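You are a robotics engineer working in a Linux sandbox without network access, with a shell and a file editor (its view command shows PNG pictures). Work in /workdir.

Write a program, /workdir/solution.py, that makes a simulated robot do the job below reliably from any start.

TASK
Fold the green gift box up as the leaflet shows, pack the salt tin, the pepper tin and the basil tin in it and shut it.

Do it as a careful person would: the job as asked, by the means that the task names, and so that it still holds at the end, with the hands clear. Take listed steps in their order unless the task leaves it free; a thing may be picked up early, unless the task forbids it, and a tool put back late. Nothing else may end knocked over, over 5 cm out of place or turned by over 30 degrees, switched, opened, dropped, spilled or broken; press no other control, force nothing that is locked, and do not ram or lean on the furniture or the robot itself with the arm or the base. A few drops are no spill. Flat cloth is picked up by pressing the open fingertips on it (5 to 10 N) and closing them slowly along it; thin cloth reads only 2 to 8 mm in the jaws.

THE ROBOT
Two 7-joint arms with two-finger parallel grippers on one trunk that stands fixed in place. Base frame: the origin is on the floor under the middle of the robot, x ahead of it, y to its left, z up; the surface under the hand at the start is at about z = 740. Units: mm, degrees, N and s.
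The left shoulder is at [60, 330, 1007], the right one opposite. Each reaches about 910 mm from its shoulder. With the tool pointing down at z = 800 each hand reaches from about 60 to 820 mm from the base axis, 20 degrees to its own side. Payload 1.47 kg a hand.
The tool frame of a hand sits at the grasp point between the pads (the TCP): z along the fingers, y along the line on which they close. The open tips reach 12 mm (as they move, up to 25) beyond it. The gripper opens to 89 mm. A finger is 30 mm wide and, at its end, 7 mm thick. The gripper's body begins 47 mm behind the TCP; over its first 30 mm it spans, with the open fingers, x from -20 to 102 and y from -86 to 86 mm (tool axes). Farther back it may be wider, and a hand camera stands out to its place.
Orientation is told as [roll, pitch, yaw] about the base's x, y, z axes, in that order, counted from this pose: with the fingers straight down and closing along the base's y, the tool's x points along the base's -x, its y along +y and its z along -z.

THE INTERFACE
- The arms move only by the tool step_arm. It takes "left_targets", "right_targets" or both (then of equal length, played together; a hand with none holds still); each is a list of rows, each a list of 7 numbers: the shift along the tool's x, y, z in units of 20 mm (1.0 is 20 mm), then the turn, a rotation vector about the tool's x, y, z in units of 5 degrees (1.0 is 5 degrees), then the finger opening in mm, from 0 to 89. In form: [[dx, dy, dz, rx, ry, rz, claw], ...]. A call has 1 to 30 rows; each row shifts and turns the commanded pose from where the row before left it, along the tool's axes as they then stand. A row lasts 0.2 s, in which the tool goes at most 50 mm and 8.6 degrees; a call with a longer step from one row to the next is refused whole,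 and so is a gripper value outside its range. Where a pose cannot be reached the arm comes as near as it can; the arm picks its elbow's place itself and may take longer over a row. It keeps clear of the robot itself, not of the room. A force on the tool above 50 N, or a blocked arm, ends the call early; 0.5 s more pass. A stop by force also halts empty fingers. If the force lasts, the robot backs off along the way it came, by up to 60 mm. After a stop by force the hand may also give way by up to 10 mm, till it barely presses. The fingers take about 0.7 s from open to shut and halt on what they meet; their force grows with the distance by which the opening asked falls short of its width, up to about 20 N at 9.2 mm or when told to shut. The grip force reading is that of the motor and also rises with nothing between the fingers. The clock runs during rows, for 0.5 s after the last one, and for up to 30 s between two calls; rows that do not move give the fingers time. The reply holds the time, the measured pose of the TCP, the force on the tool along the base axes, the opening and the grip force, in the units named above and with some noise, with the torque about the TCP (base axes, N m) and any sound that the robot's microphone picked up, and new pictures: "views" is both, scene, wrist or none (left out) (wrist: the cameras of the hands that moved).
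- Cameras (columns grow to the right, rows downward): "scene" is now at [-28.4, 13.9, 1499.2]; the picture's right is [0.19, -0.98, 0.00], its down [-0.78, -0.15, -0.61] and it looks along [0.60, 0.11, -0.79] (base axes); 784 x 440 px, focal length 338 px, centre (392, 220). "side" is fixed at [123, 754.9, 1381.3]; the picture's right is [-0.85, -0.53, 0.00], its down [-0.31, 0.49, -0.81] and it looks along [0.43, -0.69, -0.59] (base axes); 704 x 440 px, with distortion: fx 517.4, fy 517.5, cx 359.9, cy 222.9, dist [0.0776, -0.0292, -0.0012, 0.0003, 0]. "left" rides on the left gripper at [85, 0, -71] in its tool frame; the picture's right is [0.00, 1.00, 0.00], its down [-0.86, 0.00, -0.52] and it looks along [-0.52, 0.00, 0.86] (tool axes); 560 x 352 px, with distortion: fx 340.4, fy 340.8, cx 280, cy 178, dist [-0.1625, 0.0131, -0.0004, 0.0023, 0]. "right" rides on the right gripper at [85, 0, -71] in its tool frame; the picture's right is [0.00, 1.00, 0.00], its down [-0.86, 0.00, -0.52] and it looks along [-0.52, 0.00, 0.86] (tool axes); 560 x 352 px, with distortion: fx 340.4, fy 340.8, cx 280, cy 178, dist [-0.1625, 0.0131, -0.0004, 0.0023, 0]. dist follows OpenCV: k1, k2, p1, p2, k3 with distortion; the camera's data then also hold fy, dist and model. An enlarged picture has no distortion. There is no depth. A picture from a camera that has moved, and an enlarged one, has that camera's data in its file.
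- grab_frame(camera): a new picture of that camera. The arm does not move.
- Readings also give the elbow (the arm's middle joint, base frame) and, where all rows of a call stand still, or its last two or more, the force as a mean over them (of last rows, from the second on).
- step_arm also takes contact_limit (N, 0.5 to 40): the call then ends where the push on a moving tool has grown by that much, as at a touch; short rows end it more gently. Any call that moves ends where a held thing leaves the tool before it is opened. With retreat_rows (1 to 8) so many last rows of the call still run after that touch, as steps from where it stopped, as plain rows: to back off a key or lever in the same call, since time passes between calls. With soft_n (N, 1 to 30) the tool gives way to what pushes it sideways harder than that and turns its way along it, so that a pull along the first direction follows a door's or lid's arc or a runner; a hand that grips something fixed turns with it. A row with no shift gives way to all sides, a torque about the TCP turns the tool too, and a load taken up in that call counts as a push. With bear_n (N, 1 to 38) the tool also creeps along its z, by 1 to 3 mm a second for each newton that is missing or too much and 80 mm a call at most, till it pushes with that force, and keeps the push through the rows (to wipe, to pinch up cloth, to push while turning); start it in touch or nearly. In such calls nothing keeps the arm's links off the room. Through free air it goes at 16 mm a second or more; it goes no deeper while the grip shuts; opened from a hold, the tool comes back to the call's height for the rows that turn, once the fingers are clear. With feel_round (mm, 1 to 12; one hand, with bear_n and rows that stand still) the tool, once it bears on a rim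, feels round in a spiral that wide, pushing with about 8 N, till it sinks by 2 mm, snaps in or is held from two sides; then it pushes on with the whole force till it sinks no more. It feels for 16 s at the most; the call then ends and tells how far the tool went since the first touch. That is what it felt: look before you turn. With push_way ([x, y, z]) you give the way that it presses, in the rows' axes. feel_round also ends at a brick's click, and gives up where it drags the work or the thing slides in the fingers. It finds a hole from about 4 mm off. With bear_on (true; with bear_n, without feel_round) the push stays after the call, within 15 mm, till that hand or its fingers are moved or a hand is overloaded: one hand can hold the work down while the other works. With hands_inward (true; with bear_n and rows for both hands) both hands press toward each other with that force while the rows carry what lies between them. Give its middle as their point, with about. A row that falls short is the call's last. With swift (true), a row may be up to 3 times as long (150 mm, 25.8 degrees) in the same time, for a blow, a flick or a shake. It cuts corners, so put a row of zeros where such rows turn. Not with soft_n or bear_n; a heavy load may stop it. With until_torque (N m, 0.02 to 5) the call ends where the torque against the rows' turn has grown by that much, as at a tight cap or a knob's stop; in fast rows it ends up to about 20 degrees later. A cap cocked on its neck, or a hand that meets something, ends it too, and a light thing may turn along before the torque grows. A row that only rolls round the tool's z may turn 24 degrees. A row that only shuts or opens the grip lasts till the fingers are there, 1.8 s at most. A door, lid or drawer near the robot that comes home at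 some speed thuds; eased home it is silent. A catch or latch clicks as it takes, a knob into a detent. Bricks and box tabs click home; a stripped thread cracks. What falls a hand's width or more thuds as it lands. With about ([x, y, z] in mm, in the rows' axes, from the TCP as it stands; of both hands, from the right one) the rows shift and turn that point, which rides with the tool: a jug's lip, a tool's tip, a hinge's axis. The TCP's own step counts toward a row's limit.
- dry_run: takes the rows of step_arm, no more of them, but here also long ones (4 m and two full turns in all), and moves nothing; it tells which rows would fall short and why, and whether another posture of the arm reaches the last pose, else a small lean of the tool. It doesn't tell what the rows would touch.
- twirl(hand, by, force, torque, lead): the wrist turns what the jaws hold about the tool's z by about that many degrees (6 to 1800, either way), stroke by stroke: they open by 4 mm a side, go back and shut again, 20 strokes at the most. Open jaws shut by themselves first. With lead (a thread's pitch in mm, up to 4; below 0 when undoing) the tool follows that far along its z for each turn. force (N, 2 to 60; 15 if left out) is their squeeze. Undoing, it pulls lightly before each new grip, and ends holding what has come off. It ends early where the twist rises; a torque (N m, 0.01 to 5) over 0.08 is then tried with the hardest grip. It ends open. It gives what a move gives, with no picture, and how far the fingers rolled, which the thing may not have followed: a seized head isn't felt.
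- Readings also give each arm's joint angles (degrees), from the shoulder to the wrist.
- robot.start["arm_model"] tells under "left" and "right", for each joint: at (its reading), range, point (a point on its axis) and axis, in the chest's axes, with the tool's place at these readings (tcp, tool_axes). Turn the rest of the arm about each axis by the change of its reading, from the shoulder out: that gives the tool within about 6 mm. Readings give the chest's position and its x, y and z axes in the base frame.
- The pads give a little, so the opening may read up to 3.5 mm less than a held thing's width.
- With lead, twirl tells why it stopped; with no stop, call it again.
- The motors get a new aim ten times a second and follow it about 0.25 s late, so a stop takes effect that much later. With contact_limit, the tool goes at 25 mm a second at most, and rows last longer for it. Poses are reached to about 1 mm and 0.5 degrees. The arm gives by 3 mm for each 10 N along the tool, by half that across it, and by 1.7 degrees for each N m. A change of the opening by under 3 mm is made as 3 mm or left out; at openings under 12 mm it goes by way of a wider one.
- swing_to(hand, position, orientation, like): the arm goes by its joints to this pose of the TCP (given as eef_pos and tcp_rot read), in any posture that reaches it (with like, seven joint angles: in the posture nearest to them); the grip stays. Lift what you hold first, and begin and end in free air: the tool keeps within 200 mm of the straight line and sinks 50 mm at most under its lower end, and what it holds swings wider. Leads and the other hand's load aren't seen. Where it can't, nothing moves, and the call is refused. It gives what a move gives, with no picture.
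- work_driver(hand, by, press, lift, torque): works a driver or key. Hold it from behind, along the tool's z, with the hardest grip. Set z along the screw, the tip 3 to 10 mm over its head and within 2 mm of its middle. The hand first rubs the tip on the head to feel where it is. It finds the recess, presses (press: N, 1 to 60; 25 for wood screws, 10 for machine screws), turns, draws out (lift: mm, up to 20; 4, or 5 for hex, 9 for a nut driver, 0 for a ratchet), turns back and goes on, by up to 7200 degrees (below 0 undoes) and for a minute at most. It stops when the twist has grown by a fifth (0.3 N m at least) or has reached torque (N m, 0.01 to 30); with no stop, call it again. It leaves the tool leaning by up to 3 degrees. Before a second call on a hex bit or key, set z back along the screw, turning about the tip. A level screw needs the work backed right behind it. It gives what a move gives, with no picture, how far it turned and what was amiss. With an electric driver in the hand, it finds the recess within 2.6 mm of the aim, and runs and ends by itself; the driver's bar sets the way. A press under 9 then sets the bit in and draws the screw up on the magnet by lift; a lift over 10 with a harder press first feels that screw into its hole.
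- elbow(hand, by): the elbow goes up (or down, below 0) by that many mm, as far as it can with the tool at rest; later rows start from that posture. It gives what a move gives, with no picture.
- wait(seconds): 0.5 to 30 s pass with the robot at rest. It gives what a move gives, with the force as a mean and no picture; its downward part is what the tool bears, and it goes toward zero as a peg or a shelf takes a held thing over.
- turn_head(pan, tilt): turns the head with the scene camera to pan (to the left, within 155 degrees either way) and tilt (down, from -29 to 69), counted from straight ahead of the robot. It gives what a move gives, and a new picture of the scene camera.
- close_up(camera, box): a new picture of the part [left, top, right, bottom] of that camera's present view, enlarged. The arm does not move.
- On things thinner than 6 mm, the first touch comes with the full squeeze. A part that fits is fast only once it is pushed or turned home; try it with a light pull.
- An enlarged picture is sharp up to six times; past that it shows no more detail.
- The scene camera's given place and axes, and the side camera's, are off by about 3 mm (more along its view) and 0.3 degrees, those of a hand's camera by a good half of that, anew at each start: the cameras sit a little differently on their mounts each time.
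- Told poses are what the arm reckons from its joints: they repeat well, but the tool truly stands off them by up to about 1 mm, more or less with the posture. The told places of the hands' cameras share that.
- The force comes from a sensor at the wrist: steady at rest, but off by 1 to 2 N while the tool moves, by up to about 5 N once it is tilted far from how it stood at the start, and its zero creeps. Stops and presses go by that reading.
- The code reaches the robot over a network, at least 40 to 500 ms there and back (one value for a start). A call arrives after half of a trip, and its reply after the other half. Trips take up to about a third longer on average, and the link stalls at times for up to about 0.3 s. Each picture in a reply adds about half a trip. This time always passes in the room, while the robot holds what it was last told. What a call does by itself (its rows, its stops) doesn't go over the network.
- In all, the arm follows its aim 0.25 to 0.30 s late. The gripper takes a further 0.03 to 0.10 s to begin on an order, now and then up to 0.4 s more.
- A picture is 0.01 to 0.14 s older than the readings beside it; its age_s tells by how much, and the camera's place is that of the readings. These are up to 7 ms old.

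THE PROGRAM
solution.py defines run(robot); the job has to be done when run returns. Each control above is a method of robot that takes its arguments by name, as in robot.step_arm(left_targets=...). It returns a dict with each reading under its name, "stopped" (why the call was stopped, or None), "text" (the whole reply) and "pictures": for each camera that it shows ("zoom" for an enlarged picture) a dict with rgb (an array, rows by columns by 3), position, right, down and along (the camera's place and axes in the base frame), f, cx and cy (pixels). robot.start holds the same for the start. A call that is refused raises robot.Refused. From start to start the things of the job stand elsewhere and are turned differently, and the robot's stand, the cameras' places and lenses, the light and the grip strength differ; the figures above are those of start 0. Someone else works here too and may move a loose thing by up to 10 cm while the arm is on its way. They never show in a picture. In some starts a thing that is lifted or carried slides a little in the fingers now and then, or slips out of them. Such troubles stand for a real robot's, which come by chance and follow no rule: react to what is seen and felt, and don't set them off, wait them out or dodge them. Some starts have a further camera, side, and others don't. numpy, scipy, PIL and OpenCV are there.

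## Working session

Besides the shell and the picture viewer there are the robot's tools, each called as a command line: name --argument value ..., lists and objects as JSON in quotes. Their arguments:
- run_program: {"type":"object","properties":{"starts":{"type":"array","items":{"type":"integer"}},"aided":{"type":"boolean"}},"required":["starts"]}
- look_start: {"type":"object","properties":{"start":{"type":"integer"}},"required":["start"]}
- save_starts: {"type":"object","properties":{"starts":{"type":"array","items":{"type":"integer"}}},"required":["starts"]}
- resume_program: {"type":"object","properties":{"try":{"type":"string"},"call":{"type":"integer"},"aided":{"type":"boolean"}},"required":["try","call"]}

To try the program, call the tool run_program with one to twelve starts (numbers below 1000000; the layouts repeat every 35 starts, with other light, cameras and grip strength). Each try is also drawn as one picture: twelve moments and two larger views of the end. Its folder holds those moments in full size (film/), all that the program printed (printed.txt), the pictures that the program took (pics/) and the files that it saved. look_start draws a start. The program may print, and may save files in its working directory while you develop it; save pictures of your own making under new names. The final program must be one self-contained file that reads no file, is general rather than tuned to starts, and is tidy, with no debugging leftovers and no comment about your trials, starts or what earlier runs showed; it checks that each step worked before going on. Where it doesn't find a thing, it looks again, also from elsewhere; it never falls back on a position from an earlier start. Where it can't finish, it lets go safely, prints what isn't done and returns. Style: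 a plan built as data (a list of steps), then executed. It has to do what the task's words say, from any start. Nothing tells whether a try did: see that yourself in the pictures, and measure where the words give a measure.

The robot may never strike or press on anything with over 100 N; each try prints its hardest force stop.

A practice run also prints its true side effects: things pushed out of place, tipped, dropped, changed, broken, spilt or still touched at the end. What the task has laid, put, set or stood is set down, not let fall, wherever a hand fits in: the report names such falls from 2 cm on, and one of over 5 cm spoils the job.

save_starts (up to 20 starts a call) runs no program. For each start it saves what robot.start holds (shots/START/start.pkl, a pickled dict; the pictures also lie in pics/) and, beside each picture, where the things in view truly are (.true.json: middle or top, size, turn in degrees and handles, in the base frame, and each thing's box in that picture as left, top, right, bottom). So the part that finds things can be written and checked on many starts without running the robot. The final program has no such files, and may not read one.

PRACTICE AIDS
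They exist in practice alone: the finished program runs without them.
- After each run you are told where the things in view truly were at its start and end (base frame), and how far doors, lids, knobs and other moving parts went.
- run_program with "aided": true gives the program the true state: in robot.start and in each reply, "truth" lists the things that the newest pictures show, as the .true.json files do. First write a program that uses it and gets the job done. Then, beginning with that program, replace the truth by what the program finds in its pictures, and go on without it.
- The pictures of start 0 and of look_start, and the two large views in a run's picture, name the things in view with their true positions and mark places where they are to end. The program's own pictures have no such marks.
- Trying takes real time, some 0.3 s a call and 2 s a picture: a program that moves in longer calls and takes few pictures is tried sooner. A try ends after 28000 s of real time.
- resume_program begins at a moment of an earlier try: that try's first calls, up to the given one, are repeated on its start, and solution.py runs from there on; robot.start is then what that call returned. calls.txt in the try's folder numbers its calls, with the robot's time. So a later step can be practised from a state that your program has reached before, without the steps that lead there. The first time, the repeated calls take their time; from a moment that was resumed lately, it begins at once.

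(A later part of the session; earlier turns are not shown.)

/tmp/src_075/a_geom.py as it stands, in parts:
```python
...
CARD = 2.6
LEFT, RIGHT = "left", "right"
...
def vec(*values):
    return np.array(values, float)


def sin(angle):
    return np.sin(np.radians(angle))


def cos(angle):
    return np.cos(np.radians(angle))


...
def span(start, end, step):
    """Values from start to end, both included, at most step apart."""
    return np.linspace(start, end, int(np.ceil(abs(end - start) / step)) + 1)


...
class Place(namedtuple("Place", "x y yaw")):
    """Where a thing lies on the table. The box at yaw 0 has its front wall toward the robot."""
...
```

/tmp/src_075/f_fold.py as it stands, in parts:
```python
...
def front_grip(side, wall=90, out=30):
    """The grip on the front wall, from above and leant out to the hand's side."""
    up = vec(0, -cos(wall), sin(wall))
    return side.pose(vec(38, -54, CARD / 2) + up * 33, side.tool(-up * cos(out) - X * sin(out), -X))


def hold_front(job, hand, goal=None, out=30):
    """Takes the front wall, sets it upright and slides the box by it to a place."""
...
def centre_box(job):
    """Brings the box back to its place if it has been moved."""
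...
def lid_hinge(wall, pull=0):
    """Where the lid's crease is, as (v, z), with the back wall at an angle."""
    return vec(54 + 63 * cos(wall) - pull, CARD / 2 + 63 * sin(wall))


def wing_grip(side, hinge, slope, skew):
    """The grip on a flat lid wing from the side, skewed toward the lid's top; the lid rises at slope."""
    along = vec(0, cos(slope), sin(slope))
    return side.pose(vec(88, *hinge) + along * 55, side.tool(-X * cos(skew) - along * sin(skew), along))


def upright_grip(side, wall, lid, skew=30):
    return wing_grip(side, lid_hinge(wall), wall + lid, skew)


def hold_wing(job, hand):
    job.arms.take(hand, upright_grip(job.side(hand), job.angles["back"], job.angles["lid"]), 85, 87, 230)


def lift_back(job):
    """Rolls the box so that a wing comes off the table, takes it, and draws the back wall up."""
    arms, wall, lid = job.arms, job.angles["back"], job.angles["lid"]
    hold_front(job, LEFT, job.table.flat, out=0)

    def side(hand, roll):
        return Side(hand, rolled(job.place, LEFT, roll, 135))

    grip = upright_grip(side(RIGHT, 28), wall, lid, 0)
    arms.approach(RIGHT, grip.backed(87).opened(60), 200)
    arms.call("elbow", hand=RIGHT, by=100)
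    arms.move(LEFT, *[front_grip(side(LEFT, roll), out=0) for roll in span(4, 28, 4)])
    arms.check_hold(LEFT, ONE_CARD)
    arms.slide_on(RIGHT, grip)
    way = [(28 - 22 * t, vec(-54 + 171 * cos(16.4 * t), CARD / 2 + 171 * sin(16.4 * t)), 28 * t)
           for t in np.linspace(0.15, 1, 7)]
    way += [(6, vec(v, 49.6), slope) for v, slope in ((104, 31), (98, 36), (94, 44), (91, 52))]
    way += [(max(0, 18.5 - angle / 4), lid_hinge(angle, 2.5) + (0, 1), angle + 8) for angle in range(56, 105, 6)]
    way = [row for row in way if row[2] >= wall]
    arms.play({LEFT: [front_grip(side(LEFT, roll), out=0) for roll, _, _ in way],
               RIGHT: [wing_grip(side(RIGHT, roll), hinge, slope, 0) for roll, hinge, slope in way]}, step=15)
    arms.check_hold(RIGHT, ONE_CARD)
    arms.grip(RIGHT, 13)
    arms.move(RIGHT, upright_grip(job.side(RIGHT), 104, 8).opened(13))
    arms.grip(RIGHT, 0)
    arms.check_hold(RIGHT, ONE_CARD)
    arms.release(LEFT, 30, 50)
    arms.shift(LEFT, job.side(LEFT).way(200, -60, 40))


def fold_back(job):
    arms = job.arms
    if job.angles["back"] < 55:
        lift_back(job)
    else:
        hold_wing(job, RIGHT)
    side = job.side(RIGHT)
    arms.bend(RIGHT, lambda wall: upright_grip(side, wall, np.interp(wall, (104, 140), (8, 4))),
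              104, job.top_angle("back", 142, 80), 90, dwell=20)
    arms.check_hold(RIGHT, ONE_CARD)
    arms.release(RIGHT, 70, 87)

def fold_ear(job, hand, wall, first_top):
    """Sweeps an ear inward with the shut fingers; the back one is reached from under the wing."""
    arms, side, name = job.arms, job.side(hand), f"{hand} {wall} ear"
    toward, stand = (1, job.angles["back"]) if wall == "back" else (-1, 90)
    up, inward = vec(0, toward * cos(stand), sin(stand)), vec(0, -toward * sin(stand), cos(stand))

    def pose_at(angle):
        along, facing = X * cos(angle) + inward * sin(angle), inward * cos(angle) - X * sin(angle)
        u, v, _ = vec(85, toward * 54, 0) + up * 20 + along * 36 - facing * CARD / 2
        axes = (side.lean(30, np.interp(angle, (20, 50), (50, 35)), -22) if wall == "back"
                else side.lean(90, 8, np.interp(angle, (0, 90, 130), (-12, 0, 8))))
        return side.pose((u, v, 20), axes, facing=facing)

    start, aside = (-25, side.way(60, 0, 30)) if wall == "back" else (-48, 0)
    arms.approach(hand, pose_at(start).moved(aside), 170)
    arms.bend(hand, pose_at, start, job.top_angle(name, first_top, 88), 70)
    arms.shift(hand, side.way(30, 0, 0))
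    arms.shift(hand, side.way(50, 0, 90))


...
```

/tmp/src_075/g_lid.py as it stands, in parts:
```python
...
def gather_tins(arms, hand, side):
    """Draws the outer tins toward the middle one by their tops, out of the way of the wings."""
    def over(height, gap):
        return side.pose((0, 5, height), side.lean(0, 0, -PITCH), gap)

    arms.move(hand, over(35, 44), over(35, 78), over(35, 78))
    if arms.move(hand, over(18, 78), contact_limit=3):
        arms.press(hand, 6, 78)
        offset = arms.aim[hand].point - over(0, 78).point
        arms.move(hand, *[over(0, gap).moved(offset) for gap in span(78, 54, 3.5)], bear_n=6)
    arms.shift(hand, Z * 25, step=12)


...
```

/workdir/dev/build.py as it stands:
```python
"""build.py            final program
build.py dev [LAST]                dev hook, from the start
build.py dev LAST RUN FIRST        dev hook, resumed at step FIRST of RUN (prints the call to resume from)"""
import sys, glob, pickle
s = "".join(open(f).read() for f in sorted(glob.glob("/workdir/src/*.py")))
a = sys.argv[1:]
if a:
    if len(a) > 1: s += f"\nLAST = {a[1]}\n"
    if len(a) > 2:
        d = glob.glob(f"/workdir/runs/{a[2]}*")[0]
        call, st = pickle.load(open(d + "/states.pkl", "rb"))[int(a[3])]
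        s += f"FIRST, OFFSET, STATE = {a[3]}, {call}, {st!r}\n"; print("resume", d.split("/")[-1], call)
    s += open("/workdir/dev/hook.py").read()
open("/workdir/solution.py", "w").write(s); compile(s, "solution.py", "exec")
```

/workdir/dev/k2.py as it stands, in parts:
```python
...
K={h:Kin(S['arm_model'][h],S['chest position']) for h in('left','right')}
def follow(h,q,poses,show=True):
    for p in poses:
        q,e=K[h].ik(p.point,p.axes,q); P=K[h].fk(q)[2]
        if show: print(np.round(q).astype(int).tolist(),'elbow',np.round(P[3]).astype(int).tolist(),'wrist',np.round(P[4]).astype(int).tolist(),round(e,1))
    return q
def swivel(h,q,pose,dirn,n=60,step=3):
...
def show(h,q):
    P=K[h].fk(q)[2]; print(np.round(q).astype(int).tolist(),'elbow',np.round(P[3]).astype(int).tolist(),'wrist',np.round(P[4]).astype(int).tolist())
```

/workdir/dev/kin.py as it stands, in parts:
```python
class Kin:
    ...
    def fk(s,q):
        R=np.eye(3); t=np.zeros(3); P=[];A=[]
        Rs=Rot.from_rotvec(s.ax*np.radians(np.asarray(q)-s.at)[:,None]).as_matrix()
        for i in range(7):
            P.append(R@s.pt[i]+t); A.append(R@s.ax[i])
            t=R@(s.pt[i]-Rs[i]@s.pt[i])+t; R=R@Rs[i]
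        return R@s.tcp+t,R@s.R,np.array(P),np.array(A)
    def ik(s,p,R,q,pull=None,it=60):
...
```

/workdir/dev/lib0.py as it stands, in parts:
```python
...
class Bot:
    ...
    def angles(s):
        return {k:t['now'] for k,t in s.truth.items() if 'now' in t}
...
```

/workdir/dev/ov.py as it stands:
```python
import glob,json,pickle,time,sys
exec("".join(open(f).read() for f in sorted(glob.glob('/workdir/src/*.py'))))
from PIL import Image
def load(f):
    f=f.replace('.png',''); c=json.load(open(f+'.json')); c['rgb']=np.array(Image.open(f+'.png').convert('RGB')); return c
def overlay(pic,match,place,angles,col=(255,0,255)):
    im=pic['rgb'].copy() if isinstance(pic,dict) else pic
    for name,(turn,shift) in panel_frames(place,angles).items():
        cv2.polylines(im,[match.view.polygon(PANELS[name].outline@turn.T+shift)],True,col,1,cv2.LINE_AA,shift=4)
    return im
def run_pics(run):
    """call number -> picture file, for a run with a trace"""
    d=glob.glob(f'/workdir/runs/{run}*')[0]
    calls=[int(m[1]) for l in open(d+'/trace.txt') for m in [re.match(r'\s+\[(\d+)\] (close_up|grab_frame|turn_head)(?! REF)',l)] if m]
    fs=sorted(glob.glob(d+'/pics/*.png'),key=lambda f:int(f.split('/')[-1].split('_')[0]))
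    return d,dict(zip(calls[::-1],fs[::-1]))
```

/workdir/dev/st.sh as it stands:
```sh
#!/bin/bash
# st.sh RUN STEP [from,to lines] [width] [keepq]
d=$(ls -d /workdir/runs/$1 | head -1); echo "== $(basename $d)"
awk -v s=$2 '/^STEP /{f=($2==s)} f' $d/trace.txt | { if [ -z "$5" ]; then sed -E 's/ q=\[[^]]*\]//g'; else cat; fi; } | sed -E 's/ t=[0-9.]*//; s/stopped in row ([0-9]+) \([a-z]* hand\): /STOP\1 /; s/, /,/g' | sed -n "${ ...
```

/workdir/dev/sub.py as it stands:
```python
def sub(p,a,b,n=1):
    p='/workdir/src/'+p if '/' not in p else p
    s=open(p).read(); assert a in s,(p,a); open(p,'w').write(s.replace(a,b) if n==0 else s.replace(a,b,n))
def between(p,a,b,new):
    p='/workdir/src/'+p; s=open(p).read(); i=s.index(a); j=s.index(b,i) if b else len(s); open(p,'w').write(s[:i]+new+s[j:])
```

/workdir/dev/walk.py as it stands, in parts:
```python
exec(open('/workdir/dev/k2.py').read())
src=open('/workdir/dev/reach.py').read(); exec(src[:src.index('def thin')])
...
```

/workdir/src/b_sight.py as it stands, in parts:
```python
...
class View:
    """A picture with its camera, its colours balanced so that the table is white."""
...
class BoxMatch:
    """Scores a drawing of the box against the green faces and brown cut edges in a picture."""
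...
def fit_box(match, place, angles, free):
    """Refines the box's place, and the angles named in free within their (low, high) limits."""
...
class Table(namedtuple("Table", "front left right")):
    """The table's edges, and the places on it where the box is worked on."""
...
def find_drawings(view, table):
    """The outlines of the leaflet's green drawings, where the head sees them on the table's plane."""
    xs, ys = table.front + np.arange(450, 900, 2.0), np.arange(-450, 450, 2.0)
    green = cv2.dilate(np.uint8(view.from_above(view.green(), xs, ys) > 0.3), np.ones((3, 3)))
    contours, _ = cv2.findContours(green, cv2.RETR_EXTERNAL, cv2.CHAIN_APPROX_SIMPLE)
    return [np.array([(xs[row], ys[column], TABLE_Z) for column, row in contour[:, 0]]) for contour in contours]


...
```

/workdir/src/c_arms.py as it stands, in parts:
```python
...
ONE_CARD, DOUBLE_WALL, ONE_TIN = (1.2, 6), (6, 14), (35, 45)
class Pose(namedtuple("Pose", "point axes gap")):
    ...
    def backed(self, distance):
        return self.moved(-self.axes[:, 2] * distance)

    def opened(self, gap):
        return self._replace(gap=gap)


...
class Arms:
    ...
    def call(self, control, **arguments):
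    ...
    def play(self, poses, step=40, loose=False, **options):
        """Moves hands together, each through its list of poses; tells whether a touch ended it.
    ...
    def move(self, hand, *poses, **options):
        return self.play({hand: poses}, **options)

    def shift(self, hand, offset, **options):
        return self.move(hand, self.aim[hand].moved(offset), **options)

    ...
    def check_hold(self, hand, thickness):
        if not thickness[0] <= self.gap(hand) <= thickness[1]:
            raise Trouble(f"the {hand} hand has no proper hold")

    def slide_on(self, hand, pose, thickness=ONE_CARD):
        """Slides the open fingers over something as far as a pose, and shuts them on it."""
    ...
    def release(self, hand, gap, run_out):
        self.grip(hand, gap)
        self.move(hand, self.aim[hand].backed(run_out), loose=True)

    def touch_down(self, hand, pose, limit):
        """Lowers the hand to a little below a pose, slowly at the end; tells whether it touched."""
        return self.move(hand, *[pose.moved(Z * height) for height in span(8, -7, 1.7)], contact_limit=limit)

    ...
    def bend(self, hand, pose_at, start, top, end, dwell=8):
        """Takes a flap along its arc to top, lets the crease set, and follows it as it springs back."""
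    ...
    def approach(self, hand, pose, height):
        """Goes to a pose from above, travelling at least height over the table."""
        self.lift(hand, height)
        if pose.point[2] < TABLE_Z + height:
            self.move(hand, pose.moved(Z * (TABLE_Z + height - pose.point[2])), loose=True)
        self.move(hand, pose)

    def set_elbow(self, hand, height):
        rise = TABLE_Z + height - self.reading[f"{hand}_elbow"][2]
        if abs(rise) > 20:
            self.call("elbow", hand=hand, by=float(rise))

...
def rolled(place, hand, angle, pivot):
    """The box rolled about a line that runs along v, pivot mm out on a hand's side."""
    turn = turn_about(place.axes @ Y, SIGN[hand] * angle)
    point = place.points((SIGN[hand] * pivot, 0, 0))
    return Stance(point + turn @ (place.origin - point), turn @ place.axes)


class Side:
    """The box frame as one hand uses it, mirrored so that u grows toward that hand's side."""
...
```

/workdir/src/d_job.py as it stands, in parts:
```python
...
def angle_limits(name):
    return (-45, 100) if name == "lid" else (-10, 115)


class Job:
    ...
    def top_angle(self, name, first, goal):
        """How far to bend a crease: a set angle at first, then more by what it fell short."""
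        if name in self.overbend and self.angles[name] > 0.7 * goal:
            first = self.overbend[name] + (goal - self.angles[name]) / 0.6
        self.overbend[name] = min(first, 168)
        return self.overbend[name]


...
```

```bash
cd /workdir; cat > /tmp/ed.py <<'EOF'
exec(open('/workdir/dev/sub.py').read())
sub('g_lid.py','if arms.move(hand, over(18, 78), contact_limit=3):','if arms.touch_down(hand, over(22, 78), 3):')
between('f_fold.py','def lift_back','def fold_ear(','''def lift_back(job):
    """Rolls the box so that a wing comes off the table, takes it, and draws the back wall up."""
    arms, wall, lid = job.arms, job.angles["back"], job.angles["lid"]
    most = min(28, 28 - wall / 2)
    hold_front(job, LEFT, job.table.flat, out=0)

    def side(hand, roll):
        return Side(hand, rolled(job.place, LEFT, min(roll, most), 135))

    grip = upright_grip(side(RIGHT, most), wall, lid, 0)
    arms.approach(RIGHT, grip.backed(87).opened(60), 200)
    arms.call("elbow", hand=RIGHT, by=100)
    arms.move(LEFT, *[front_grip(side(LEFT, roll), out=0) for roll in span(4, most, 4)])
    arms.check_hold(LEFT, ONE_CARD)
    arms.slide_on(RIGHT, grip)
    way = [(28 - 22 * t, vec(-54 + 171 * cos(16.4 * t), CARD / 2 + 171 * sin(16.4 * t)), 28 * t)
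           for t in np.linspace(0.15, 1, 7)]
    way += [(6, vec(v, 49.6), slope) for v, slope in ((104, 31), (98, 36), (94, 44), (91, 52))]
    way += [(max(0, 18.5 - angle / 4), lid_hinge(angle, 2.5) + (0, 1), angle + 8) for angle in range(56, 93, 6)]
    way = [row for row in way if row[2] >= wall + lid]
    arms.play({LEFT: [front_grip(side(LEFT, roll), out=0) for roll, _, _ in way],
               RIGHT: [wing_grip(side(RIGHT, roll), hinge, slope, 0) for roll, hinge, slope in way]}, step=15)
    arms.check_hold(RIGHT, ONE_CARD)
    arms.grip(RIGHT, 13)
    arms.move(RIGHT, upright_grip(job.side(RIGHT), 92, 8).opened(13))
    arms.grip(RIGHT, 0)
    arms.check_hold(RIGHT, ONE_CARD)
    arms.release(LEFT, 30, 50)
    arms.shift(LEFT, job.side(LEFT).way(200, -60, 40))
    job.angles.update(back=92, lid=8)


def fold_back(job):
    """Bends the back wall over by the lid's wing, the elbow low so that the wrist can roll that far."""
    arms = job.arms
    if job.angles["back"] < 40:
        lift_back(job)
    else:
        centre_box(job)
        hold_wing(job, RIGHT)
    side, start, lid = job.side(RIGHT), job.angles["back"], job.angles["lid"]
    arms.set_elbow(RIGHT, 380)
    arms.bend(RIGHT, lambda wall: upright_grip(side, wall, np.interp(wall, (start, 140), (lid, 4))),
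              start, job.top_angle("back", 142, 80), 90, dwell=20)
    arms.check_hold(RIGHT, ONE_CARD)
    arms.release(RIGHT, 70, 87)


''')
EOF
python3 /tmp/ed.py; cat > /tmp/a1.py <<'EOF'
exec(open('/workdir/dev/k2.py').read())
for y in (-52,0,48):
  for x in (440,490):
    print('box',x,y)
    side=Side(RIGHT,Place(x,y,0))
    def P(w): return upright_grip(side,w,np.interp(w,(92,140),(8,4)))
    q,e=K[RIGHT].ik(P(92).point,P(92).axes,np.array([-41,18,50,136,83,44,-155.])); show(RIGHT,q)
    o=swivel(RIGHT,q,P(92),-1,n=80)
    q=min(o,key=lambda q:abs(K[RIGHT].fk(q)[2][3][2]-1120)); show(RIGHT,q)
    follow(RIGHT,q,[P(w) for w in span(92,142,2)][::1],False)
    for i,w in enumerate(span(92,142,2)):
        q,e=K[RIGHT].ik(P(w).point,P(w).axes,q)
        if i%5==0: print(w,end=' '); show(RIGHT,q)
EOF
python3 /tmp/a1.py
```

```text
box 440 -52
[-47, 14, 47, 137, 70, 55, -151] elbow [159, -380, 1283] wrist [412, -342, 1042]
[-83, 66, 81, 143, -9, 25, -97] elbow [145, -591, 1121] wrist [383, -370, 987]
92.0 [-83, 66, 81, 143, -9, 25, -97] elbow [145, -591, 1121] wrist [383, -370, 987]
102.0 [-88, 67, 80, 151, -13, 17, -104] elbow [122, -601, 1112] wrist [343, -366, 974]
112.0 [-91, 69, 77, 158, -19, 9, -111] elbow [104, -609, 1100] wrist [306, -361, 955]
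122.0 [-94, 72, 71, 163, -25, 2, -121] elbow [91, -616, 1083] wrist [272, -356, 933]
132.0 [-95, 75, 62, 167, -31, -5, -132] elbow [80, -622, 1058] wrist [242, -350, 908]
142.0 [-97, 81, 52, 168, -39, -8, -145] elbow [66, -627, 1023] wrist [217, -344, 880]
box 490 -52
[-43, 23, 44, 128, 63, 52, -146] elbow [194, -403, 1263] wrist [457, -344, 1038]
[-74, 65, 78, 133, -4, 28, -100] elbow [182, -576, 1121] wrist [433, -368, 990]
92.0 [-74, 65, 78, 133, -4, 28, -100] elbow [182, -576, 1121] wrist [433, -368, 990]
102.0 [-79, 67, 79, 141, -8, 19, -107] elbow [160, -590, 1112] wrist [393, -364, 977]
112.0 [-83, 70, 77, 148, -13, 11, -114] elbow [143, -601, 1097] wrist [356, -360, 958]
122.0 [-86, 73, 73, 154, -19, 4, -122] elbow [129, -611, 1077] wrist [322, -355, 935]
132.0 [-88, 77, 66, 158, -25, -3, -132] elbow [117, -619, 1050] wrist [292, -350, 908]
142.0 [-90, 83, 58, 160, -32, -7, -143] elbow [103, -624, 1013] wrist [267, -344, 879]
box 440 0
[-42, 15, 50, 137, 75, 49, -151] elbow [168, -372, 1281] wrist [412, -290, 1042]
[-74, 66, 80, 144, -11, 17, -92] elbow [184, -576, 1120] wrist [383, -322, 981]
92.0 [-74, 66, 80, 144, -11, 17, -92] elbow [184, -576, 1120] wrist [383, -322, 981]
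102.0 [-77, 66, 78, 151, -16, 8, -98] elbow [170, -584, 1115] wrist [344, -318, 967]
112.0 [-79, 67, 75, 158, -21, -2, -105] elbow [163, -591, 1107] wrist [307, -313, 948]
122.0 [-79, 69, 68, 162, -27, -12, -114] elbow [163, -595, 1094] wrist [273, -308, 925]
132.0 [-77, 72, 60, 165, -33, -21, -124] elbow [170, -599, 1071] wrist [243, -302, 899]
142.0 [-75, 78, 50, 166, -41, -28, -136] elbow [175, -603, 1034] wrist [217, -296, 869]
box 490 0
[-38, 24, 47, 127, 68, 46, -145] elbow [204, -393, 1260] wrist [457, -292, 1038]
[-67, 65, 77, 133, -5, 21, -96] elbow [214, -558, 1120] wrist [433, -319, 986]
92.0 [-67, 65, 77, 133, -5, 21, -96] elbow [214, -558, 1120] wrist [433, -319, 986]
102.0 [-71, 67, 78, 141, -9, 12, -102] elbow [199, -571, 1113] wrist [394, -315, 972]
112.0 [-73, 69, 75, 148, -15, 2, -109] elbow [189, -581, 1101] wrist [356, -311, 952]
122.0 [-74, 72, 71, 154, -20, -7, -117] elbow [185, -589, 1084] wrist [323, -306, 928]
132.0 [-74, 76, 64, 157, -27, -15, -126] elbow [184, -595, 1058] wrist [293, -301, 901]
142.0 [-74, 81, 56, 158, -35, -22, -137] elbow [183, -601, 1022] wrist [267, -295, 870]
box 440 48
[-36, 18, 53, 135, 80, 43, -150] elbow [182, -367, 1276] wrist [412, -242, 1042]
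[-65, 65, 78, 142, -12, 10, -88] elbow [222, -552, 1121] wrist [384, -277, 976]
92.0 [-65, 65, 78, 142, -12, 10, -88] elbow [222, -552, 1121] wrist [384, -277, 976]
102.0 [-66, 65, 77, 150, -17, 0, -93] elbow [215, -557, 1121] wrist [345, -273, 961]
112.0 [-66, 65, 73, 156, -21, -11, -99] elbow [216, -558, 1118] wrist [309, -269, 941]
122.0 [-63, 66, 66, 160, -26, -23, -107] elbow [227, -554, 1109] wrist [275, -264, 917]
132.0 [-59, 69, 58, 162, -32, -35, -117] elbow [246, -548, 1088] wrist [245, -258, 891]
142.0 [-54, 75, 49, 162, -39, -44, -128] elbow [264, -542, 1052] wrist [219, -251, 860]
box 490 48
[-32, 26, 49, 126, 71, 40, -145] elbow [217, -383, 1254] wrist [456, -244, 1037]
[-59, 65, 76, 132, -4, 15, -94] elbow [244, -534, 1122] wrist [433, -273, 983]
92.0 [-59, 65, 76, 132, -4, 15, -94] elbow [244, -534, 1122] wrist [433, -273, 983]
102.0 [-61, 66, 76, 140, -9, 5, -99] elbow [235, -545, 1116] wrist [394, -269, 968]
112.0 [-63, 67, 74, 147, -14, -6, -106] elbow [231, -552, 1107] wrist [357, -265, 948]
122.0 [-62, 70, 69, 152, -19, -16, -113] elbow [235, -556, 1092] wrist [323, -260, 924]
132.0 [-60, 73, 63, 155, -26, -26, -122] elbow [243, -557, 1068] wrist [294, -255, 896]
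142.0 [-58, 79, 56, 156, -33, -34, -131] elbow [251, -557, 1034] wrist [268, -250, 864]
```

```bash
cd /workdir; cat > /tmp/ed.py <<'EOF'
exec(open('/workdir/dev/sub.py').read())
sub('f_fold.py','arms.set_elbow(RIGHT, 380)','arms.set_elbow(RIGHT, 410)')
sub('f_fold.py','start, job.top_angle("back", 142, 80), 90, dwell=20)','start, min(job.top_angle("back", 142, 80), 150), 90, dwell=20)')
EOF
python3 /tmp/ed.py; nproc; cat > /workdir/dev/relook.py <<'EOF'
# re-run the saved looks of runs with the present sight code
exec(open('/workdir/dev/ov.py').read())
from multiprocessing import Pool
cv2.setNumThreads(1)
def one(run):
    d,pics=run_pics(run)
    Ls=pickle.load(open(d+'/looks.pkl','rb')); st=pickle.load(open(d+'/states.pkl','rb'))
    state=pickle.loads(st[5][1]); table=Table(*state['table'])
    wide=load(pics[min(pics)]); dr=state.get('drawings') or find_drawings(View(wide,*state['head_error']),table)
    out=[f'== {run} {len(dr)} front={table.front:.0f}']; prev={}
    for l in Ls:
        pl,an,loose=l['before']; loose=set(loose)|set(l['moved'])
        if 'lid' not in loose or l['call'] not in pics: continue
        an=dict(an)
        for k,(o,n) in prev.items():
            if an[k]==o: an[k]=n
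        free={n: angle_limits(n) if n in l['moved'] else (a-12,a+12) for n,a in an.items() if n in loose}
        m=BoxMatch(View(load(pics[l['call']]),*l['err']),dr)
        p,a=fit_box(m,Place(*l['place']),an,free)
        prev={k:(l['angles'][k],a[k]) for k in a}
        out.append(f"{l['call']}:"+",".join(f"{k[:2]}{l['angles'][k]-l['ta'][k]:+.0f}>{a[k]-l['ta'][k]:+.0f}" for k in('back','lid','tuck') if k in loose))
    return " ".join(out)
if __name__=='__main__':
    with Pool(4) as P:
        for o in P.imap(one,sys.argv[1:]): print(o)
EOF
time python3 dev/relook.py 075_start17 075_start13 075_start3 075_start39 074_start0 075_start15 075_start51
```

```text
2
== 075_start17 10 front=288 141:ba+4>+5,li-6>-6 171:ba+3>+3,li-3>-2 201:ba+6>+1,li-15>+2 228:ba+8>+1,li-26>-0 263:li-1>-1 287:li+0>+1 315:li+1>+1 334:li+1>+1 353:li-12>+1 373:li-12>+2,tu-10>+0 403:li-18>+2,tu-10>-1 433:li-16>+2,tu-10>+0 463:li+2>+2,tu-1>-1
== 075_start13 12 front=338 131:ba+1>+2,li-1>-2 161:ba+6>+3,li-12>-3 191:ba+6>+4,li-18>-4 218:ba+8>+4,li-20>-4 253:li-0>-0 277:li+1>+1 305:li+2>+2 324:li+2>+2 343:li+3>+2 364:li+4>+3,tu-4>-3 392:li+4>+3,tu-4>-3 420:li+4>+3,tu-4>-2 449:li+4>+3,tu-4>-2 473:li+0>+3,tu+0>+0
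== 075_start3 9 front=387 112:ba+0>+0,li-2>-2 142:ba+2>+2,li-4>-4 172:ba+4>+3,li-8>-5 199:ba+2>+2,li-5>-5 234:li-4>-4 258:li-2>-2 285:li-1>-2 304:li-2>-2 323:li-1>-1 344:li+1>-1,tu-2>+2 372:li+1>-1,tu-1>+2 400:li+1>-1,tu-1>+2 429:li+1>-1,tu-0>+2 454:li+0>-1,tu+1>+1
== 075_start39 9 front=339 146:ba+3>+3,li-4>-5 176:ba+3>+2,li-3>-2 206:ba+2>+2,li-2>-2 233:ba+2>+4,li-2>-4 268:li-2>-2 292:li-1>-2 319:li-1>-1 338:li-0>+0 357:li+0>-0 378:li+3>+1,tu-3>-0 406:li+3>+2,tu-3>-2 434:li+3>+2,tu-3>-2 463:li+3>+2,tu-3>-2 488:li-0>+2,tu+2>+2
== 074_start0 10 front=389 127:ba+2>+2,li-1>-1 157:ba+3>+4,li-1>-4 187:ba+5>+2,li-5>-1 214:ba+5>+2,li-5>-1 250:li+1>+1 274:li+1>+1 302:li+1>+1 321:li+2>+2 340:li+2>+2 361:li+3>+3,tu-2>-2 389:li+3>+3,tu-2>-2 417:li+3>+3,tu-2>-2 441:li+3>+3,tu-3>-2 465:li-1>-1,tu+2>+2
== 075_start15 8 front=388 168:ba-0>+2,li-1>-4 198:ba+2>+3,li-3>-6 228:ba+3>+2,li-6>-5 255:ba+1>+2,li-4>-4 290:li-0>+0 314:li-2>-1 341:li-1>-1 360:li-1>-1 379:li-1>-1 400:li-1>-1,tu+2>+2 428:li-1>-1,tu+2>+2 456:li-1>-0,tu+2>+1 485:li-1>-0,tu+2>+1 510:li-1>+2,tu+2>+2
== 075_start51 11 front=388 132:ba+4>+4,li-6>-6 162:ba+2>+2,li-2>-2 192:ba+4>+4,li-5>-4 219:ba+4>+4,li-4>-4 256:li-1>-1 280:li+0>+1 308:li+1>+1 327:li+2>+1 346:li+1>+1 372:li+3>+3,tu-2>-3 400:li+3>+3,tu-2>-3 428:li+3>+3,tu-2>-3 457:li+3>+3,tu-2>-3 481:li+0>+0,tu+0>+0
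real	0m36.310s
user	1m10.823s
sys	0m0.258s
```

```bash
cd /workdir; python3 dev/build.py dev 6 075_start42 6
```

```text
resume 075_start42 80
```

resume_program --try "075_start42" --call 80 --aided true

```text
start 42: the program ran to its end; ended at 226 s after 34 calls; force stops 0; side effects: none; picture: runs/076_start42/film.png
truly, at the start (base frame, mm): green gift box middle [506.0, -75.0, 741.0], turned -106.0 degrees; salt tin middle [451.0, 314.0, 749.0], turned 22.0 degrees; green gift box inside top [509.0, -76.0, 743.0], turned -106.0 degrees; pepper tin middle [569.0, -309.0, 749.0], turned -62.0 degrees; basil tin middle [741.0, -289.0, 749.0], turned -97.0 degrees; green gift box right wall top middle [462.0, -224.0, 741.0], turned to 0.0 degrees (shut 90.0, open 0.0); green gift box right front ear middle [394.0, -156.0, 741.0], turned to -0.0 degrees (shut 90.0, open 0.0); green gift box right inner wall middle [453.0, -257.0, 741.0], turned to 0.0 degrees (shut 90.0, open 0.0); green gift box right outer wall middle [472.0, -190.0, 741.0], turned to -0.0 degrees (shut 90.0, open 0.0); green gift box right back ear middle [556.0, -203.0, 741.0], turned to 0.0 degrees (shut 90.0, open 0.0); green gift box left front ear middle [455.0, 53.0, 741.0], turned to -0.0 degrees (shut 90.0, open 0.0); green gift box front wall middle [424.0, -51.0, 741.0], turned to 0.0 degrees (shut 90.0, open 0.0); green gift box left outer wall middle [539.0, 40.0, 741.0], turned to -0.0 degrees (shut 90.0, open 0.0); green gift box back wall middle [588.0, -99.0, 741.0], turned to -0.0 degrees (shut 90.0, open 0.0); green gift box left wall top middle [549.0, 74.0, 741.0], turned to 0.0 degrees (shut 90.0, open 0.0); green gift box left inner wall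 middle [558.0, 107.0, 741.0], turned to 0.0 degrees (shut 90.0, open 0.0)
truly, at the end (base frame, mm): green gift box middle [487.0, -6.0, 741.0], turned -90.0 degrees; salt tin middle [451.0, 314.0, 749.0], turned 22.0 degrees; green gift box inside top [491.0, -6.0, 743.0], turned -90.0 degrees; pepper tin middle [569.0, -309.0, 749.0], turned -62.0 degrees; basil tin middle [741.0, -289.0, 749.0], turned -97.0 degrees; green gift box right lid wing middle [555.0, -106.0, 856.0], turned to 0.9 degrees (shut 90.0, open 0.0); green gift box left lid wing middle [554.0, 95.0, 856.0], turned to 0.5 degrees (shut 90.0, open 0.0); green gift box right inner wall middle [488.0, -195.0, 742.0], turned to -0.0 degrees (shut 90.0, open 0.0); green gift box left inner wall middle [486.0, 183.0, 743.0], turned to 1.2 degrees (shut 90.0, open 0.0); green gift box right wall top middle [488.0, -161.0, 742.0], turned to -0.0 degrees (shut 90.0, open 0.0); green gift box right front ear middle [426.0, -114.0, 771.0], turned to -13.0 degrees (shut 90.0, open 0.0); green gift box left wall top middle [487.0, 149.0, 742.0], turned to 1.1 degrees (shut 90.0, open 0.0); green gift box left front ear middle [425.0, 102.0, 771.0], turned to -13.0 degrees (shut 90.0, open 0.0); green gift box right back ear middle [547.0, -114.0, 771.0], turned to -1.3 degrees (shut 90.0, open 0.0); green gift box right outer wall middle [487.0, -126.0, 742.0], turned to 0.0 degrees (shut 90.0, open 0.0); green gift box left back ear middle [547.0, 103.0, 771.0], turned to -1.3 degrees (shut 90.0, open 0.0)
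truly, parts that move: green gift box right wall top turns from 90 (shut) to 0 (open) degrees: 0 at the start, -0.1 to 0 on the way, -0 at the end; green gift box right front ear turns from 90 (shut) to 0 (open) degrees: -0 at the start, -27.9 to -0 on the way, -13 at the end; green gift box right inner wall turns from 90 (shut) to 0 (open) degrees: 0 at the start, 0 to 0 on the way, -0 at the end; green gift box right outer wall turns from 90 (shut) to 0 (open) degrees: -0 at the start, -0 to 0.8 on the way, 0 at the end; green gift box right back ear turns from 90 (shut) to 0 (open) degrees: 0 at the start, -2.1 to 1.1 on the way, -1.3 at the end; green gift box left front ear turns from 90 (shut) to 0 (open) degrees: -0 at the start, -27.9 to 1.3 on the way, -13 at the end; green gift box front wall turns from 90 (shut) to 0 (open) degrees: 0 at the start, 0 to 147.1 on the way, 86.4 at the end; green gift box left outer wall turns from 90 (shut) to 0 (open) degrees: -0 at the start, -0 to 12.3 on the way, 0.6 at the end
ok 114
```

```bash
cd /workdir; dev/st.sh 076_start42 6 14,40 260 q
```

```text
== 076_start42
  [94] slide_on/wait L p=[435,74,837] F=[0,0,1] g=2.8 R p=[662,-86,857] F=[-1,1,1] g=2.8  | fr=90 lfe=-13 lo=11.8 lt=6.7 li=5.9 rfe=-13 @488,13,0
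  [95] fold_back/lift_back L p=[433,35,798] F=[-3,1,2] g=3.1 q=[-91,-27,128,125,31,43,-75] R p=[531,-116,861] F=[2,0,5] g=3.1 q=[-41,47,41,118,68,68,-161]  | fr=91 ba=87 LID=14 lfe=-13 @486,-4,-1
  [96] lift_back/grip R p=[531,-116,861] F=[1,1,1] g=13.3 q=[-41,47,41,118,69,68,-161]  | fr=91 ba=85 LID=13 lfe=-13 @488,-4,0
  [97] fold_back/lift_back R p=[530,-112,871] F=[0,1,2] g=13.3 q=[-34,22,43,127,70,48,-146]  | fr=93 ba=83 LID=13 lfe=-13 @488,-4,0
  [98] lift_back/grip R p=[530,-112,871] F=[1,1,2] g=2.8 q=[-34,22,43,127,70,47,-146]  | fr=93 ba=86 LID=12 lfe=-13 @488,-4,0
  [99] release/grip L p=[434,35,798] F=[0,0,1] g=30.1 q=[-91,-27,128,125,32,43,-74]  | fr=87 ba=85 LID=12 lfe=-13 @486,-4,0
  [100] lift_back/release L p=[435,35,848] F=[0,0,0] g=30.1 q=[-85,-21,121,124,24,48,-70]  | fr=87 ba=84 LID=13 lfe=-13 @486,-4,-1
  [101] fold_back/lift_back L p=[375,234,889] F=[0,0,0] g=30.1 q=[-105,37,124,150,-36,59,-45]  | fr=87 ba=84 LID=14 lfe=-13 rfe=-13 @485,-4,-1
  [102] fold_back/set_elbow R p=[530,-112,871] F=[0,1,2] g=3.1 q=[-66,58,77,133,11,21,-108]  | fr=87 ba=81 LID=16 lfe=-13 rfe=-13 @483,-3,-1
  [103] fold_back/bend R p=[438,-112,820] F=[-1,1,5] g=3.1 q=[-78,85,61,160,-20,-19,-152]  | fr=86 ba=136 LID=11 rfe=-13 @482,-4,0
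  [104] bend/wait L p=[375,234,889] F=[0,-1,0] g=30.1 R p=[437,-112,820] F=[-2,1,4] g=3.1  | fr=86 ba=136 LID=11 rfe=-13 rbe=-2 @482,-4,0
  [105] fold_back/bend R p=[534,-112,871] F=[-1,0,1] g=2.8 q=[-64,58,76,131,11,24,-107]  | fr=86 ba=88 LID=8 lfe=-13 rfe=-13 @489,-5,1
  [106] release/grip R p=[534,-112,871] F=[0,1,1] g=69.8 q=[-64,58,76,131,11,24,-106]  | fr=86 ba=80 LID=8 lfe=-13 rfe=-13 @487,-6,0
  [107] fold_back/release R p=[529,-187,914] F=[0,1,1] g=69.8 q=[-79,55,83,131,10,37,-106]  | LID=8 lfe=-13 rfe=-13 @487,-6,0
  [108] rest/lift L p=[376,234,1020] F=[0,0,0] g=30.1 q=[-106,43,137,134,-28,82,-46]  | fr=86 ba=80 LID=8 rfe=-13 @487,-6,0
  [109] rest L p=[440,339,1020] F=[0,0,0] g=30.1 q=[-98,51,121,124,-41,90,-94]  | fr=86 ba=80 LID=8 rfe=-13 @487,-6,0
  [110] rest L p=[440,340,1020] F=[0,0,0] g=30.1 q=[-98,52,122,124,-42,90,-94]  | fr=86 ba=80 LID=8 rfe=-13 @487,-6,0
  [111] rest/lift R p=[529,-187,1020] F=[-1,1,1] g=69.8 q=[-87,49,97,126,14,46,-97]  | ba=80 LID=8 rfe=-13 @487,-6,0
  [112] rest R p=[440,-340,1020] F=[0,0,0] g=69.8 q=[-114,36,127,126,-29,79,-106]  | lfe=-13 rfe=-13 @487,-6,0
  [113] rest R p=[440,-340,1020] F=[0,0,0] g=69.8 q=[-107,42,124,125,-35,83,-100]  | lfe=-13 rfe=-13 @487,-6,0
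  [114] close_up
LOOK [114] [486.4,-5.5,-0.1] err=[-0.6,0.5,-0.1] fr=86/86? ba=78/80? LID=10/8? 1.1s
TINS [[-320.0,-36.0,9.0],[303.0,82.0,9.0],[283.0,254.0,9.0]] {'fr': 86,'ba': 80,'LID': 8,'tu': 0,'lfe': -13,'lbe': -1,'lo': 1,'lt': 1,'li': 1,'lw': 0,'rfe': -13,'rbe': -1,'ro': 0,'rt': 0,'ri': 0,'rw': 1}
END 114
```

```bash
cd /workdir; python3 dev/build.py dev
```

```text
(no output)
```

run_program --starts '[37,40,41,43,44,45,46,47,49,52,53,54]' --aided true

```text
start 37: the program ran to its end; ended at 954 s after 485 calls; force stops 0; side effects: none; picture: runs/077_start37/film.png
truly, at the start (base frame, mm): green gift box middle [588.0, 30.0, 741.0], turned -173.0 degrees; salt tin middle [536.0, 240.0, 749.0], turned -74.0 degrees; green gift box inside top [589.0, 26.0, 743.0], turned -173.0 degrees; pepper tin middle [542.0, -304.0, 749.0], turned 0.0 degrees; basil tin middle [553.0, -385.0, 749.0], turned 28.0 degrees; green gift box right front ear middle [470.0, 100.0, 741.0], turned to -0.0 degrees (shut 90.0, open 0.0); green gift box right outer wall middle [469.0, 15.0, 741.0], turned to -0.0 degrees (shut 90.0, open 0.0); green gift box right wall top middle [434.0, 11.0, 741.0], turned to 0.0 degrees (shut 90.0, open 0.0); green gift box front wall middle [578.0, 114.0, 741.0], turned to 0.0 degrees (shut 90.0, open 0.0); green gift box right inner wall middle [400.0, 7.0, 741.0], turned to 0.0 degrees (shut 90.0, open 0.0); green gift box right back ear middle [490.0, -67.0, 741.0], turned to 0.0 degrees (shut 90.0, open 0.0); green gift box right lid wing middle [509.0, -151.0, 741.0], turned to 0.0 degrees (shut 90.0, open 0.0); green gift box left front ear middle [686.0, 126.0, 741.0], turned to -0.0 degrees (shut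 90.0, open 0.0); green gift box back wall middle [599.0, -55.0, 741.0], turned to -0.0 degrees (shut 90.0, open 0.0); green gift box left outer wall middle [707.0, 44.0, 741.0], turned to -0.0 degrees (shut 90.0, open 0.0); green gift box tuck flap middle [619.0, -218.0, 741.0], turned to -0.0 degrees (shut 90.0, open 0.0)
truly, at the end (base frame, mm): green gift box middle [476.0, -50.0, 741.0], turned -93.0 degrees; salt tin middle [479.0, -6.0, 752.0], turned 176.0 degrees; green gift box inside top [480.0, -50.0, 743.0], turned -93.0 degrees; pepper tin middle [478.0, -91.0, 752.0], turned -1.0 degrees; basil tin middle [480.0, -49.0, 752.0], turned -3.0 degrees; green gift box right wall top middle [472.0, -135.0, 804.0], turned to 90.5 degrees (shut 90.0, open 0.0); green gift box right outer wall middle [471.0, -138.0, 773.0], turned to 89.6 degrees (shut 90.0, open 0.0); green gift box right lid wing middle [473.0, -127.0, 780.0], turned to 89.0 degrees (shut 90.0, open 0.0); green gift box right front ear middle [441.0, -133.0, 772.0], turned to 89.5 degrees (shut 90.0, open 0.0); green gift box right inner wall middle [472.0, -131.0, 773.0], turned to 88.9 degrees (shut 90.0, open 0.0); green gift box right back ear middle [501.0, -136.0, 771.0], turned to 89.5 degrees (shut 90.0, open 0.0); green gift box lid middle [476.0, -50.0, 803.0], turned to 90.8 degrees (shut 90.0, open 0.0); green gift box left wall top middle [480.0, 35.0, 804.0], turned to 92.9 degrees (shut 90.0, open 0.0); green gift box tuck flap middle [425.0, -47.0, 773.0], turned to 88.8 degrees (shut 90.0, open 0.0); green gift box front wall middle [422.0, -47.0, 773.0], turned to 89.3 degrees (shut 90.0, open 0.0); green gift box back wall middle [529.0, -52.0, 773.0], turned to 91.1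 degrees (shut 90.0, open 0.0)
truly, parts that move: green gift box right front ear turns from 90 (shut) to 0 (open) degrees: -0 at the start, -51 to 146.1 on the way, 89.5 at the end; green gift box right outer wall turns from 90 (shut) to 0 (open) degrees: -0 at the start, -0 to 90.4 on the way, 89.6 at the end; green gift box right wall top turns from 90 (shut) to 0 (open) degrees: 0 at the start, 0 to 91.6 on the way, 90.5 at the end; green gift box front wall turns from 90 (shut) to 0 (open) degrees: 0 at the start, 0 to 152.7 on the way, 89.3 at the end; green gift box right inner wall turns from 90 (shut) to 0 (open) degrees: 0 at the start, 0 to 115.7 on the way, 88.9 at the end; green gift box right back ear turns from 90 (shut) to 0 (open) degrees: 0 at the start, -1.7 to 152.6 on the way, 89.5 at the end; green gift box right lid wing turns from 90 (shut) to 0 (open) degrees: 0 at the start, -1.5 to 148.7 on the way, 89 at the end; green gift box left front ear turns from 90 (shut) to 0 (open) degrees: -0 at the start, -51 to 146.6 on the way, 89.5 at the end
ok 485

start 40: the program ran to its end; ended at 1020 s after 533 calls; force stops 0; side effects: none; picture: runs/077_start40/film.png
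truly, at the start (base frame, mm): green gift box middle [468.0, -57.0, 741.0], turned -101.0 degrees; salt tin middle [376.0, 243.0, 749.0], turned -24.0 degrees; green gift box inside top [472.0, -57.0, 743.0], turned -101.0 degrees; pepper tin middle [341.0, -255.0, 749.0], turned 132.0 degrees; basil tin middle [599.0, -263.0, 749.0], turned 136.0 degrees; green gift box left outer wall middle [491.0, 61.0, 741.0], turned to -0.0 degrees (shut 90.0, open 0.0); green gift box left wall top middle [497.0, 96.0, 741.0], turned to 0.0 degrees (shut 90.0, open 0.0); green gift box left front ear middle [406.0, 66.0, 741.0], turned to -0.0 degrees (shut 90.0, open 0.0); green gift box left inner wall middle [503.0, 129.0, 741.0], turned to 0.0 degrees (shut 90.0, open 0.0); green gift box right inner wall middle [434.0, -242.0, 741.0], turned to 0.0 degrees (shut 90.0, open 0.0); green gift box left back ear middle [571.0, 35.0, 741.0], turned to 0.0 degrees (shut 90.0, open 0.0); green gift box front wall middle [385.0, -41.0, 741.0], turned to 0.0 degrees (shut 90.0, open 0.0); green gift box right wall top middle [440.0, -209.0, 741.0], turned to 0.0 degrees (shut 90.0, open 0.0); green gift box right back ear middle [531.0, -179.0, 741.0], turned to 0.0 degrees (shut 90.0, open 0.0); green gift box right lid wing middle [617.0, -186.0, 741.0], turned to 0.0 degrees (shut 90.0, open 0.0); green gift box right outer wall middle [446.0, -175.0, 741.0], turned to -0.0 degrees (shut 90.0, open 0.0)
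truly, at the end (base frame, mm): green gift box middle [480.0, 4.0, 741.0], turned -92.0 degrees; salt tin middle [485.0, 48.0, 752.0], turned -3.0 degrees; green gift box inside top [484.0, 4.0, 743.0], turned -92.0 degrees; pepper tin middle [482.0, -36.0, 752.0], turned 178.0 degrees; basil tin middle [484.0, 5.0, 752.0], turned 178.0 degrees; green gift box left wall top middle [483.0, 89.0, 805.0], turned to 88.5 degrees (shut 90.0, open 0.0); green gift box right wall top middle [476.0, -81.0, 805.0], turned to 89.4 degrees (shut 90.0, open 0.0); green gift box left front ear middle [453.0, 90.0, 772.0], turned to 89.5 degrees (shut 90.0, open 0.0); green gift box left outer wall middle [484.0, 92.0, 773.0], turned to 89.6 degrees (shut 90.0, open 0.0); green gift box left inner wall middle [483.0, 85.0, 774.0], turned to 90.8 degrees (shut 90.0, open 0.0); green gift box right outer wall middle [476.0, -85.0, 773.0], turned to 89.6 degrees (shut 90.0, open 0.0); green gift box left lid wing middle [484.0, 78.0, 780.0], turned to 96.7 degrees (shut 90.0, open 0.0); green gift box right front ear middle [446.0, -80.0, 772.0], turned to 89.5 degrees (shut 90.0, open 0.0); green gift box right lid wing middle [477.0, -73.0, 780.0], turned to 89.9 degrees (shut 90.0, open 0.0); green gift box left back ear middle [513.0, 88.0, 771.0], turned to 89.5 degrees (shut 90.0, open 0.0); green gift box right inner wall middle [476.0, -77.0, 774.0], turned to 90.0 degrees (shut 90.0, open 0.0)
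truly, parts that move: green gift box left outer wall turns from 90 (shut) to 0 (open) degrees: -0 at the start, -0 to 90.4 on the way, 89.6 at the end; green gift box left wall top turns from 90 (shut) to 0 (open) degrees: 0 at the start, 0 to 92.2 on the way, 88.5 at the end; green gift box left front ear turns from 90 (shut) to 0 (open) degrees: -0 at the start, -33.3 to 141.9 on the way, 89.5 at the end; green gift box left inner wall turns from 90 (shut) to 0 (open) degrees: 0 at the start, 0 to 114.3 on the way, 90.8 at the end; green gift box right inner wall turns from 90 (shut) to 0 (open) degrees: 0 at the start, 0 to 118.2 on the way, 90 at the end; green gift box left back ear turns from 90 (shut) to 0 (open) degrees: 0 at the start, -1.3 to 150.4 on the way, 89.5 at the end; green gift box front wall turns from 90 (shut) to 0 (open) degrees: 0 at the start, 0 to 148.3 on the way, 89.3 at the end; green gift box right wall top turns from 90 (shut) to 0 (open) degrees: 0 at the start, 0 to 91.1 on the way, 89.4 at the end
Trouble in 'move tins out of the way': the right hand has no proper hold
ok 533

start 41: the program ran to its end; ended at 927 s after 457 calls; force stops 0; side effects: none; picture: runs/077_start41/film.png
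truly, at the start (base frame, mm): green gift box middle [543.0, -40.0, 741.0], turned -63.0 degrees; salt tin middle [520.0, 290.0, 749.0], turned -26.0 degrees; green gift box inside top [547.0, -38.0, 743.0], turned -63.0 degrees; pepper tin middle [519.0, -369.0, 749.0], turned 157.0 degrees; basil tin middle [774.0, -264.0, 749.0], turned -160.0 degrees; green gift box left front ear middle [419.0, 20.0, 741.0], turned to -0.0 degrees (shut 90.0, open 0.0); green gift box right front ear middle [517.0, -175.0, 741.0], turned to -0.0 degrees (shut 90.0, open 0.0); green gift box left wall top middle [474.0, 99.0, 741.0], turned to 0.0 degrees (shut 90.0, open 0.0); green gift box left inner wall middle [458.0, 129.0, 741.0], turned to 0.0 degrees (shut 90.0, open 0.0); green gift box front wall middle [467.0, -78.0, 741.0], turned to 0.0 degrees (shut 90.0, open 0.0); green gift box left outer wall middle [489.0, 68.0, 741.0], turned to -0.0 degrees (shut 90.0, open 0.0); green gift box right outer wall middle [597.0, -147.0, 741.0], turned to -0.0 degrees (shut 90.0, open 0.0); green gift box right wall top middle [613.0, -178.0, 741.0], turned to 0.0 degrees (shut 90.0, open 0.0); green gift box left back ear middle [570.0, 95.0, 741.0], turned to 0.0 degrees (shut 90.0, open 0.0); green gift box right inner wall middle [628.0, -209.0, 741.0], turned to 0.0 degrees (shut 90.0, open 0.0); green gift box back wall middle [620.0, -1.0, 741.0], turned to -0.0 degrees (shut 90.0, open 0.0)
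truly, at the end (base frame, mm): green gift box middle [484.0, -22.0, 741.0], turned -90.0 degrees; salt tin middle [488.0, 22.0, 752.0], turned 0.0 degrees; green gift box inside top [488.0, -22.0, 743.0], turned -90.0 degrees; pepper tin middle [492.0, -63.0, 752.0], turned -178.0 degrees; basil tin middle [489.0, -21.0, 752.0], turned -179.0 degrees; green gift box right wall top middle [484.0, -107.0, 805.0], turned to 90.3 degrees (shut 90.0, open 0.0); green gift box right outer wall middle [484.0, -110.0, 773.0], turned to 89.6 degrees (shut 90.0, open 0.0); green gift box right front ear middle [454.0, -107.0, 772.0], turned to 89.5 degrees (shut 90.0, open 0.0); green gift box right lid wing middle [485.0, -99.0, 780.0], turned to 89.9 degrees (shut 90.0, open 0.0); green gift box right inner wall middle [484.0, -103.0, 774.0], turned to 89.0 degrees (shut 90.0, open 0.0); green gift box right back ear middle [514.0, -107.0, 771.0], turned to 89.5 degrees (shut 90.0, open 0.0); green gift box left wall top middle [485.0, 63.0, 805.0], turned to 88.5 degrees (shut 90.0, open 0.0); green gift box left outer wall middle [485.0, 67.0, 773.0], turned to 89.6 degrees (shut 90.0, open 0.0); green gift box left front ear middle [454.0, 63.0, 772.0], turned to 89.5 degrees (shut 90.0, open 0.0); green gift box left lid wing middle [485.0, 56.0, 780.0], turned to 89.0 degrees (shut 90.0, open 0.0); green gift box left inner wall middle [485.0, 60.0, 774.0], turned to 90.9 degrees (shut 90.0, open 0.0)
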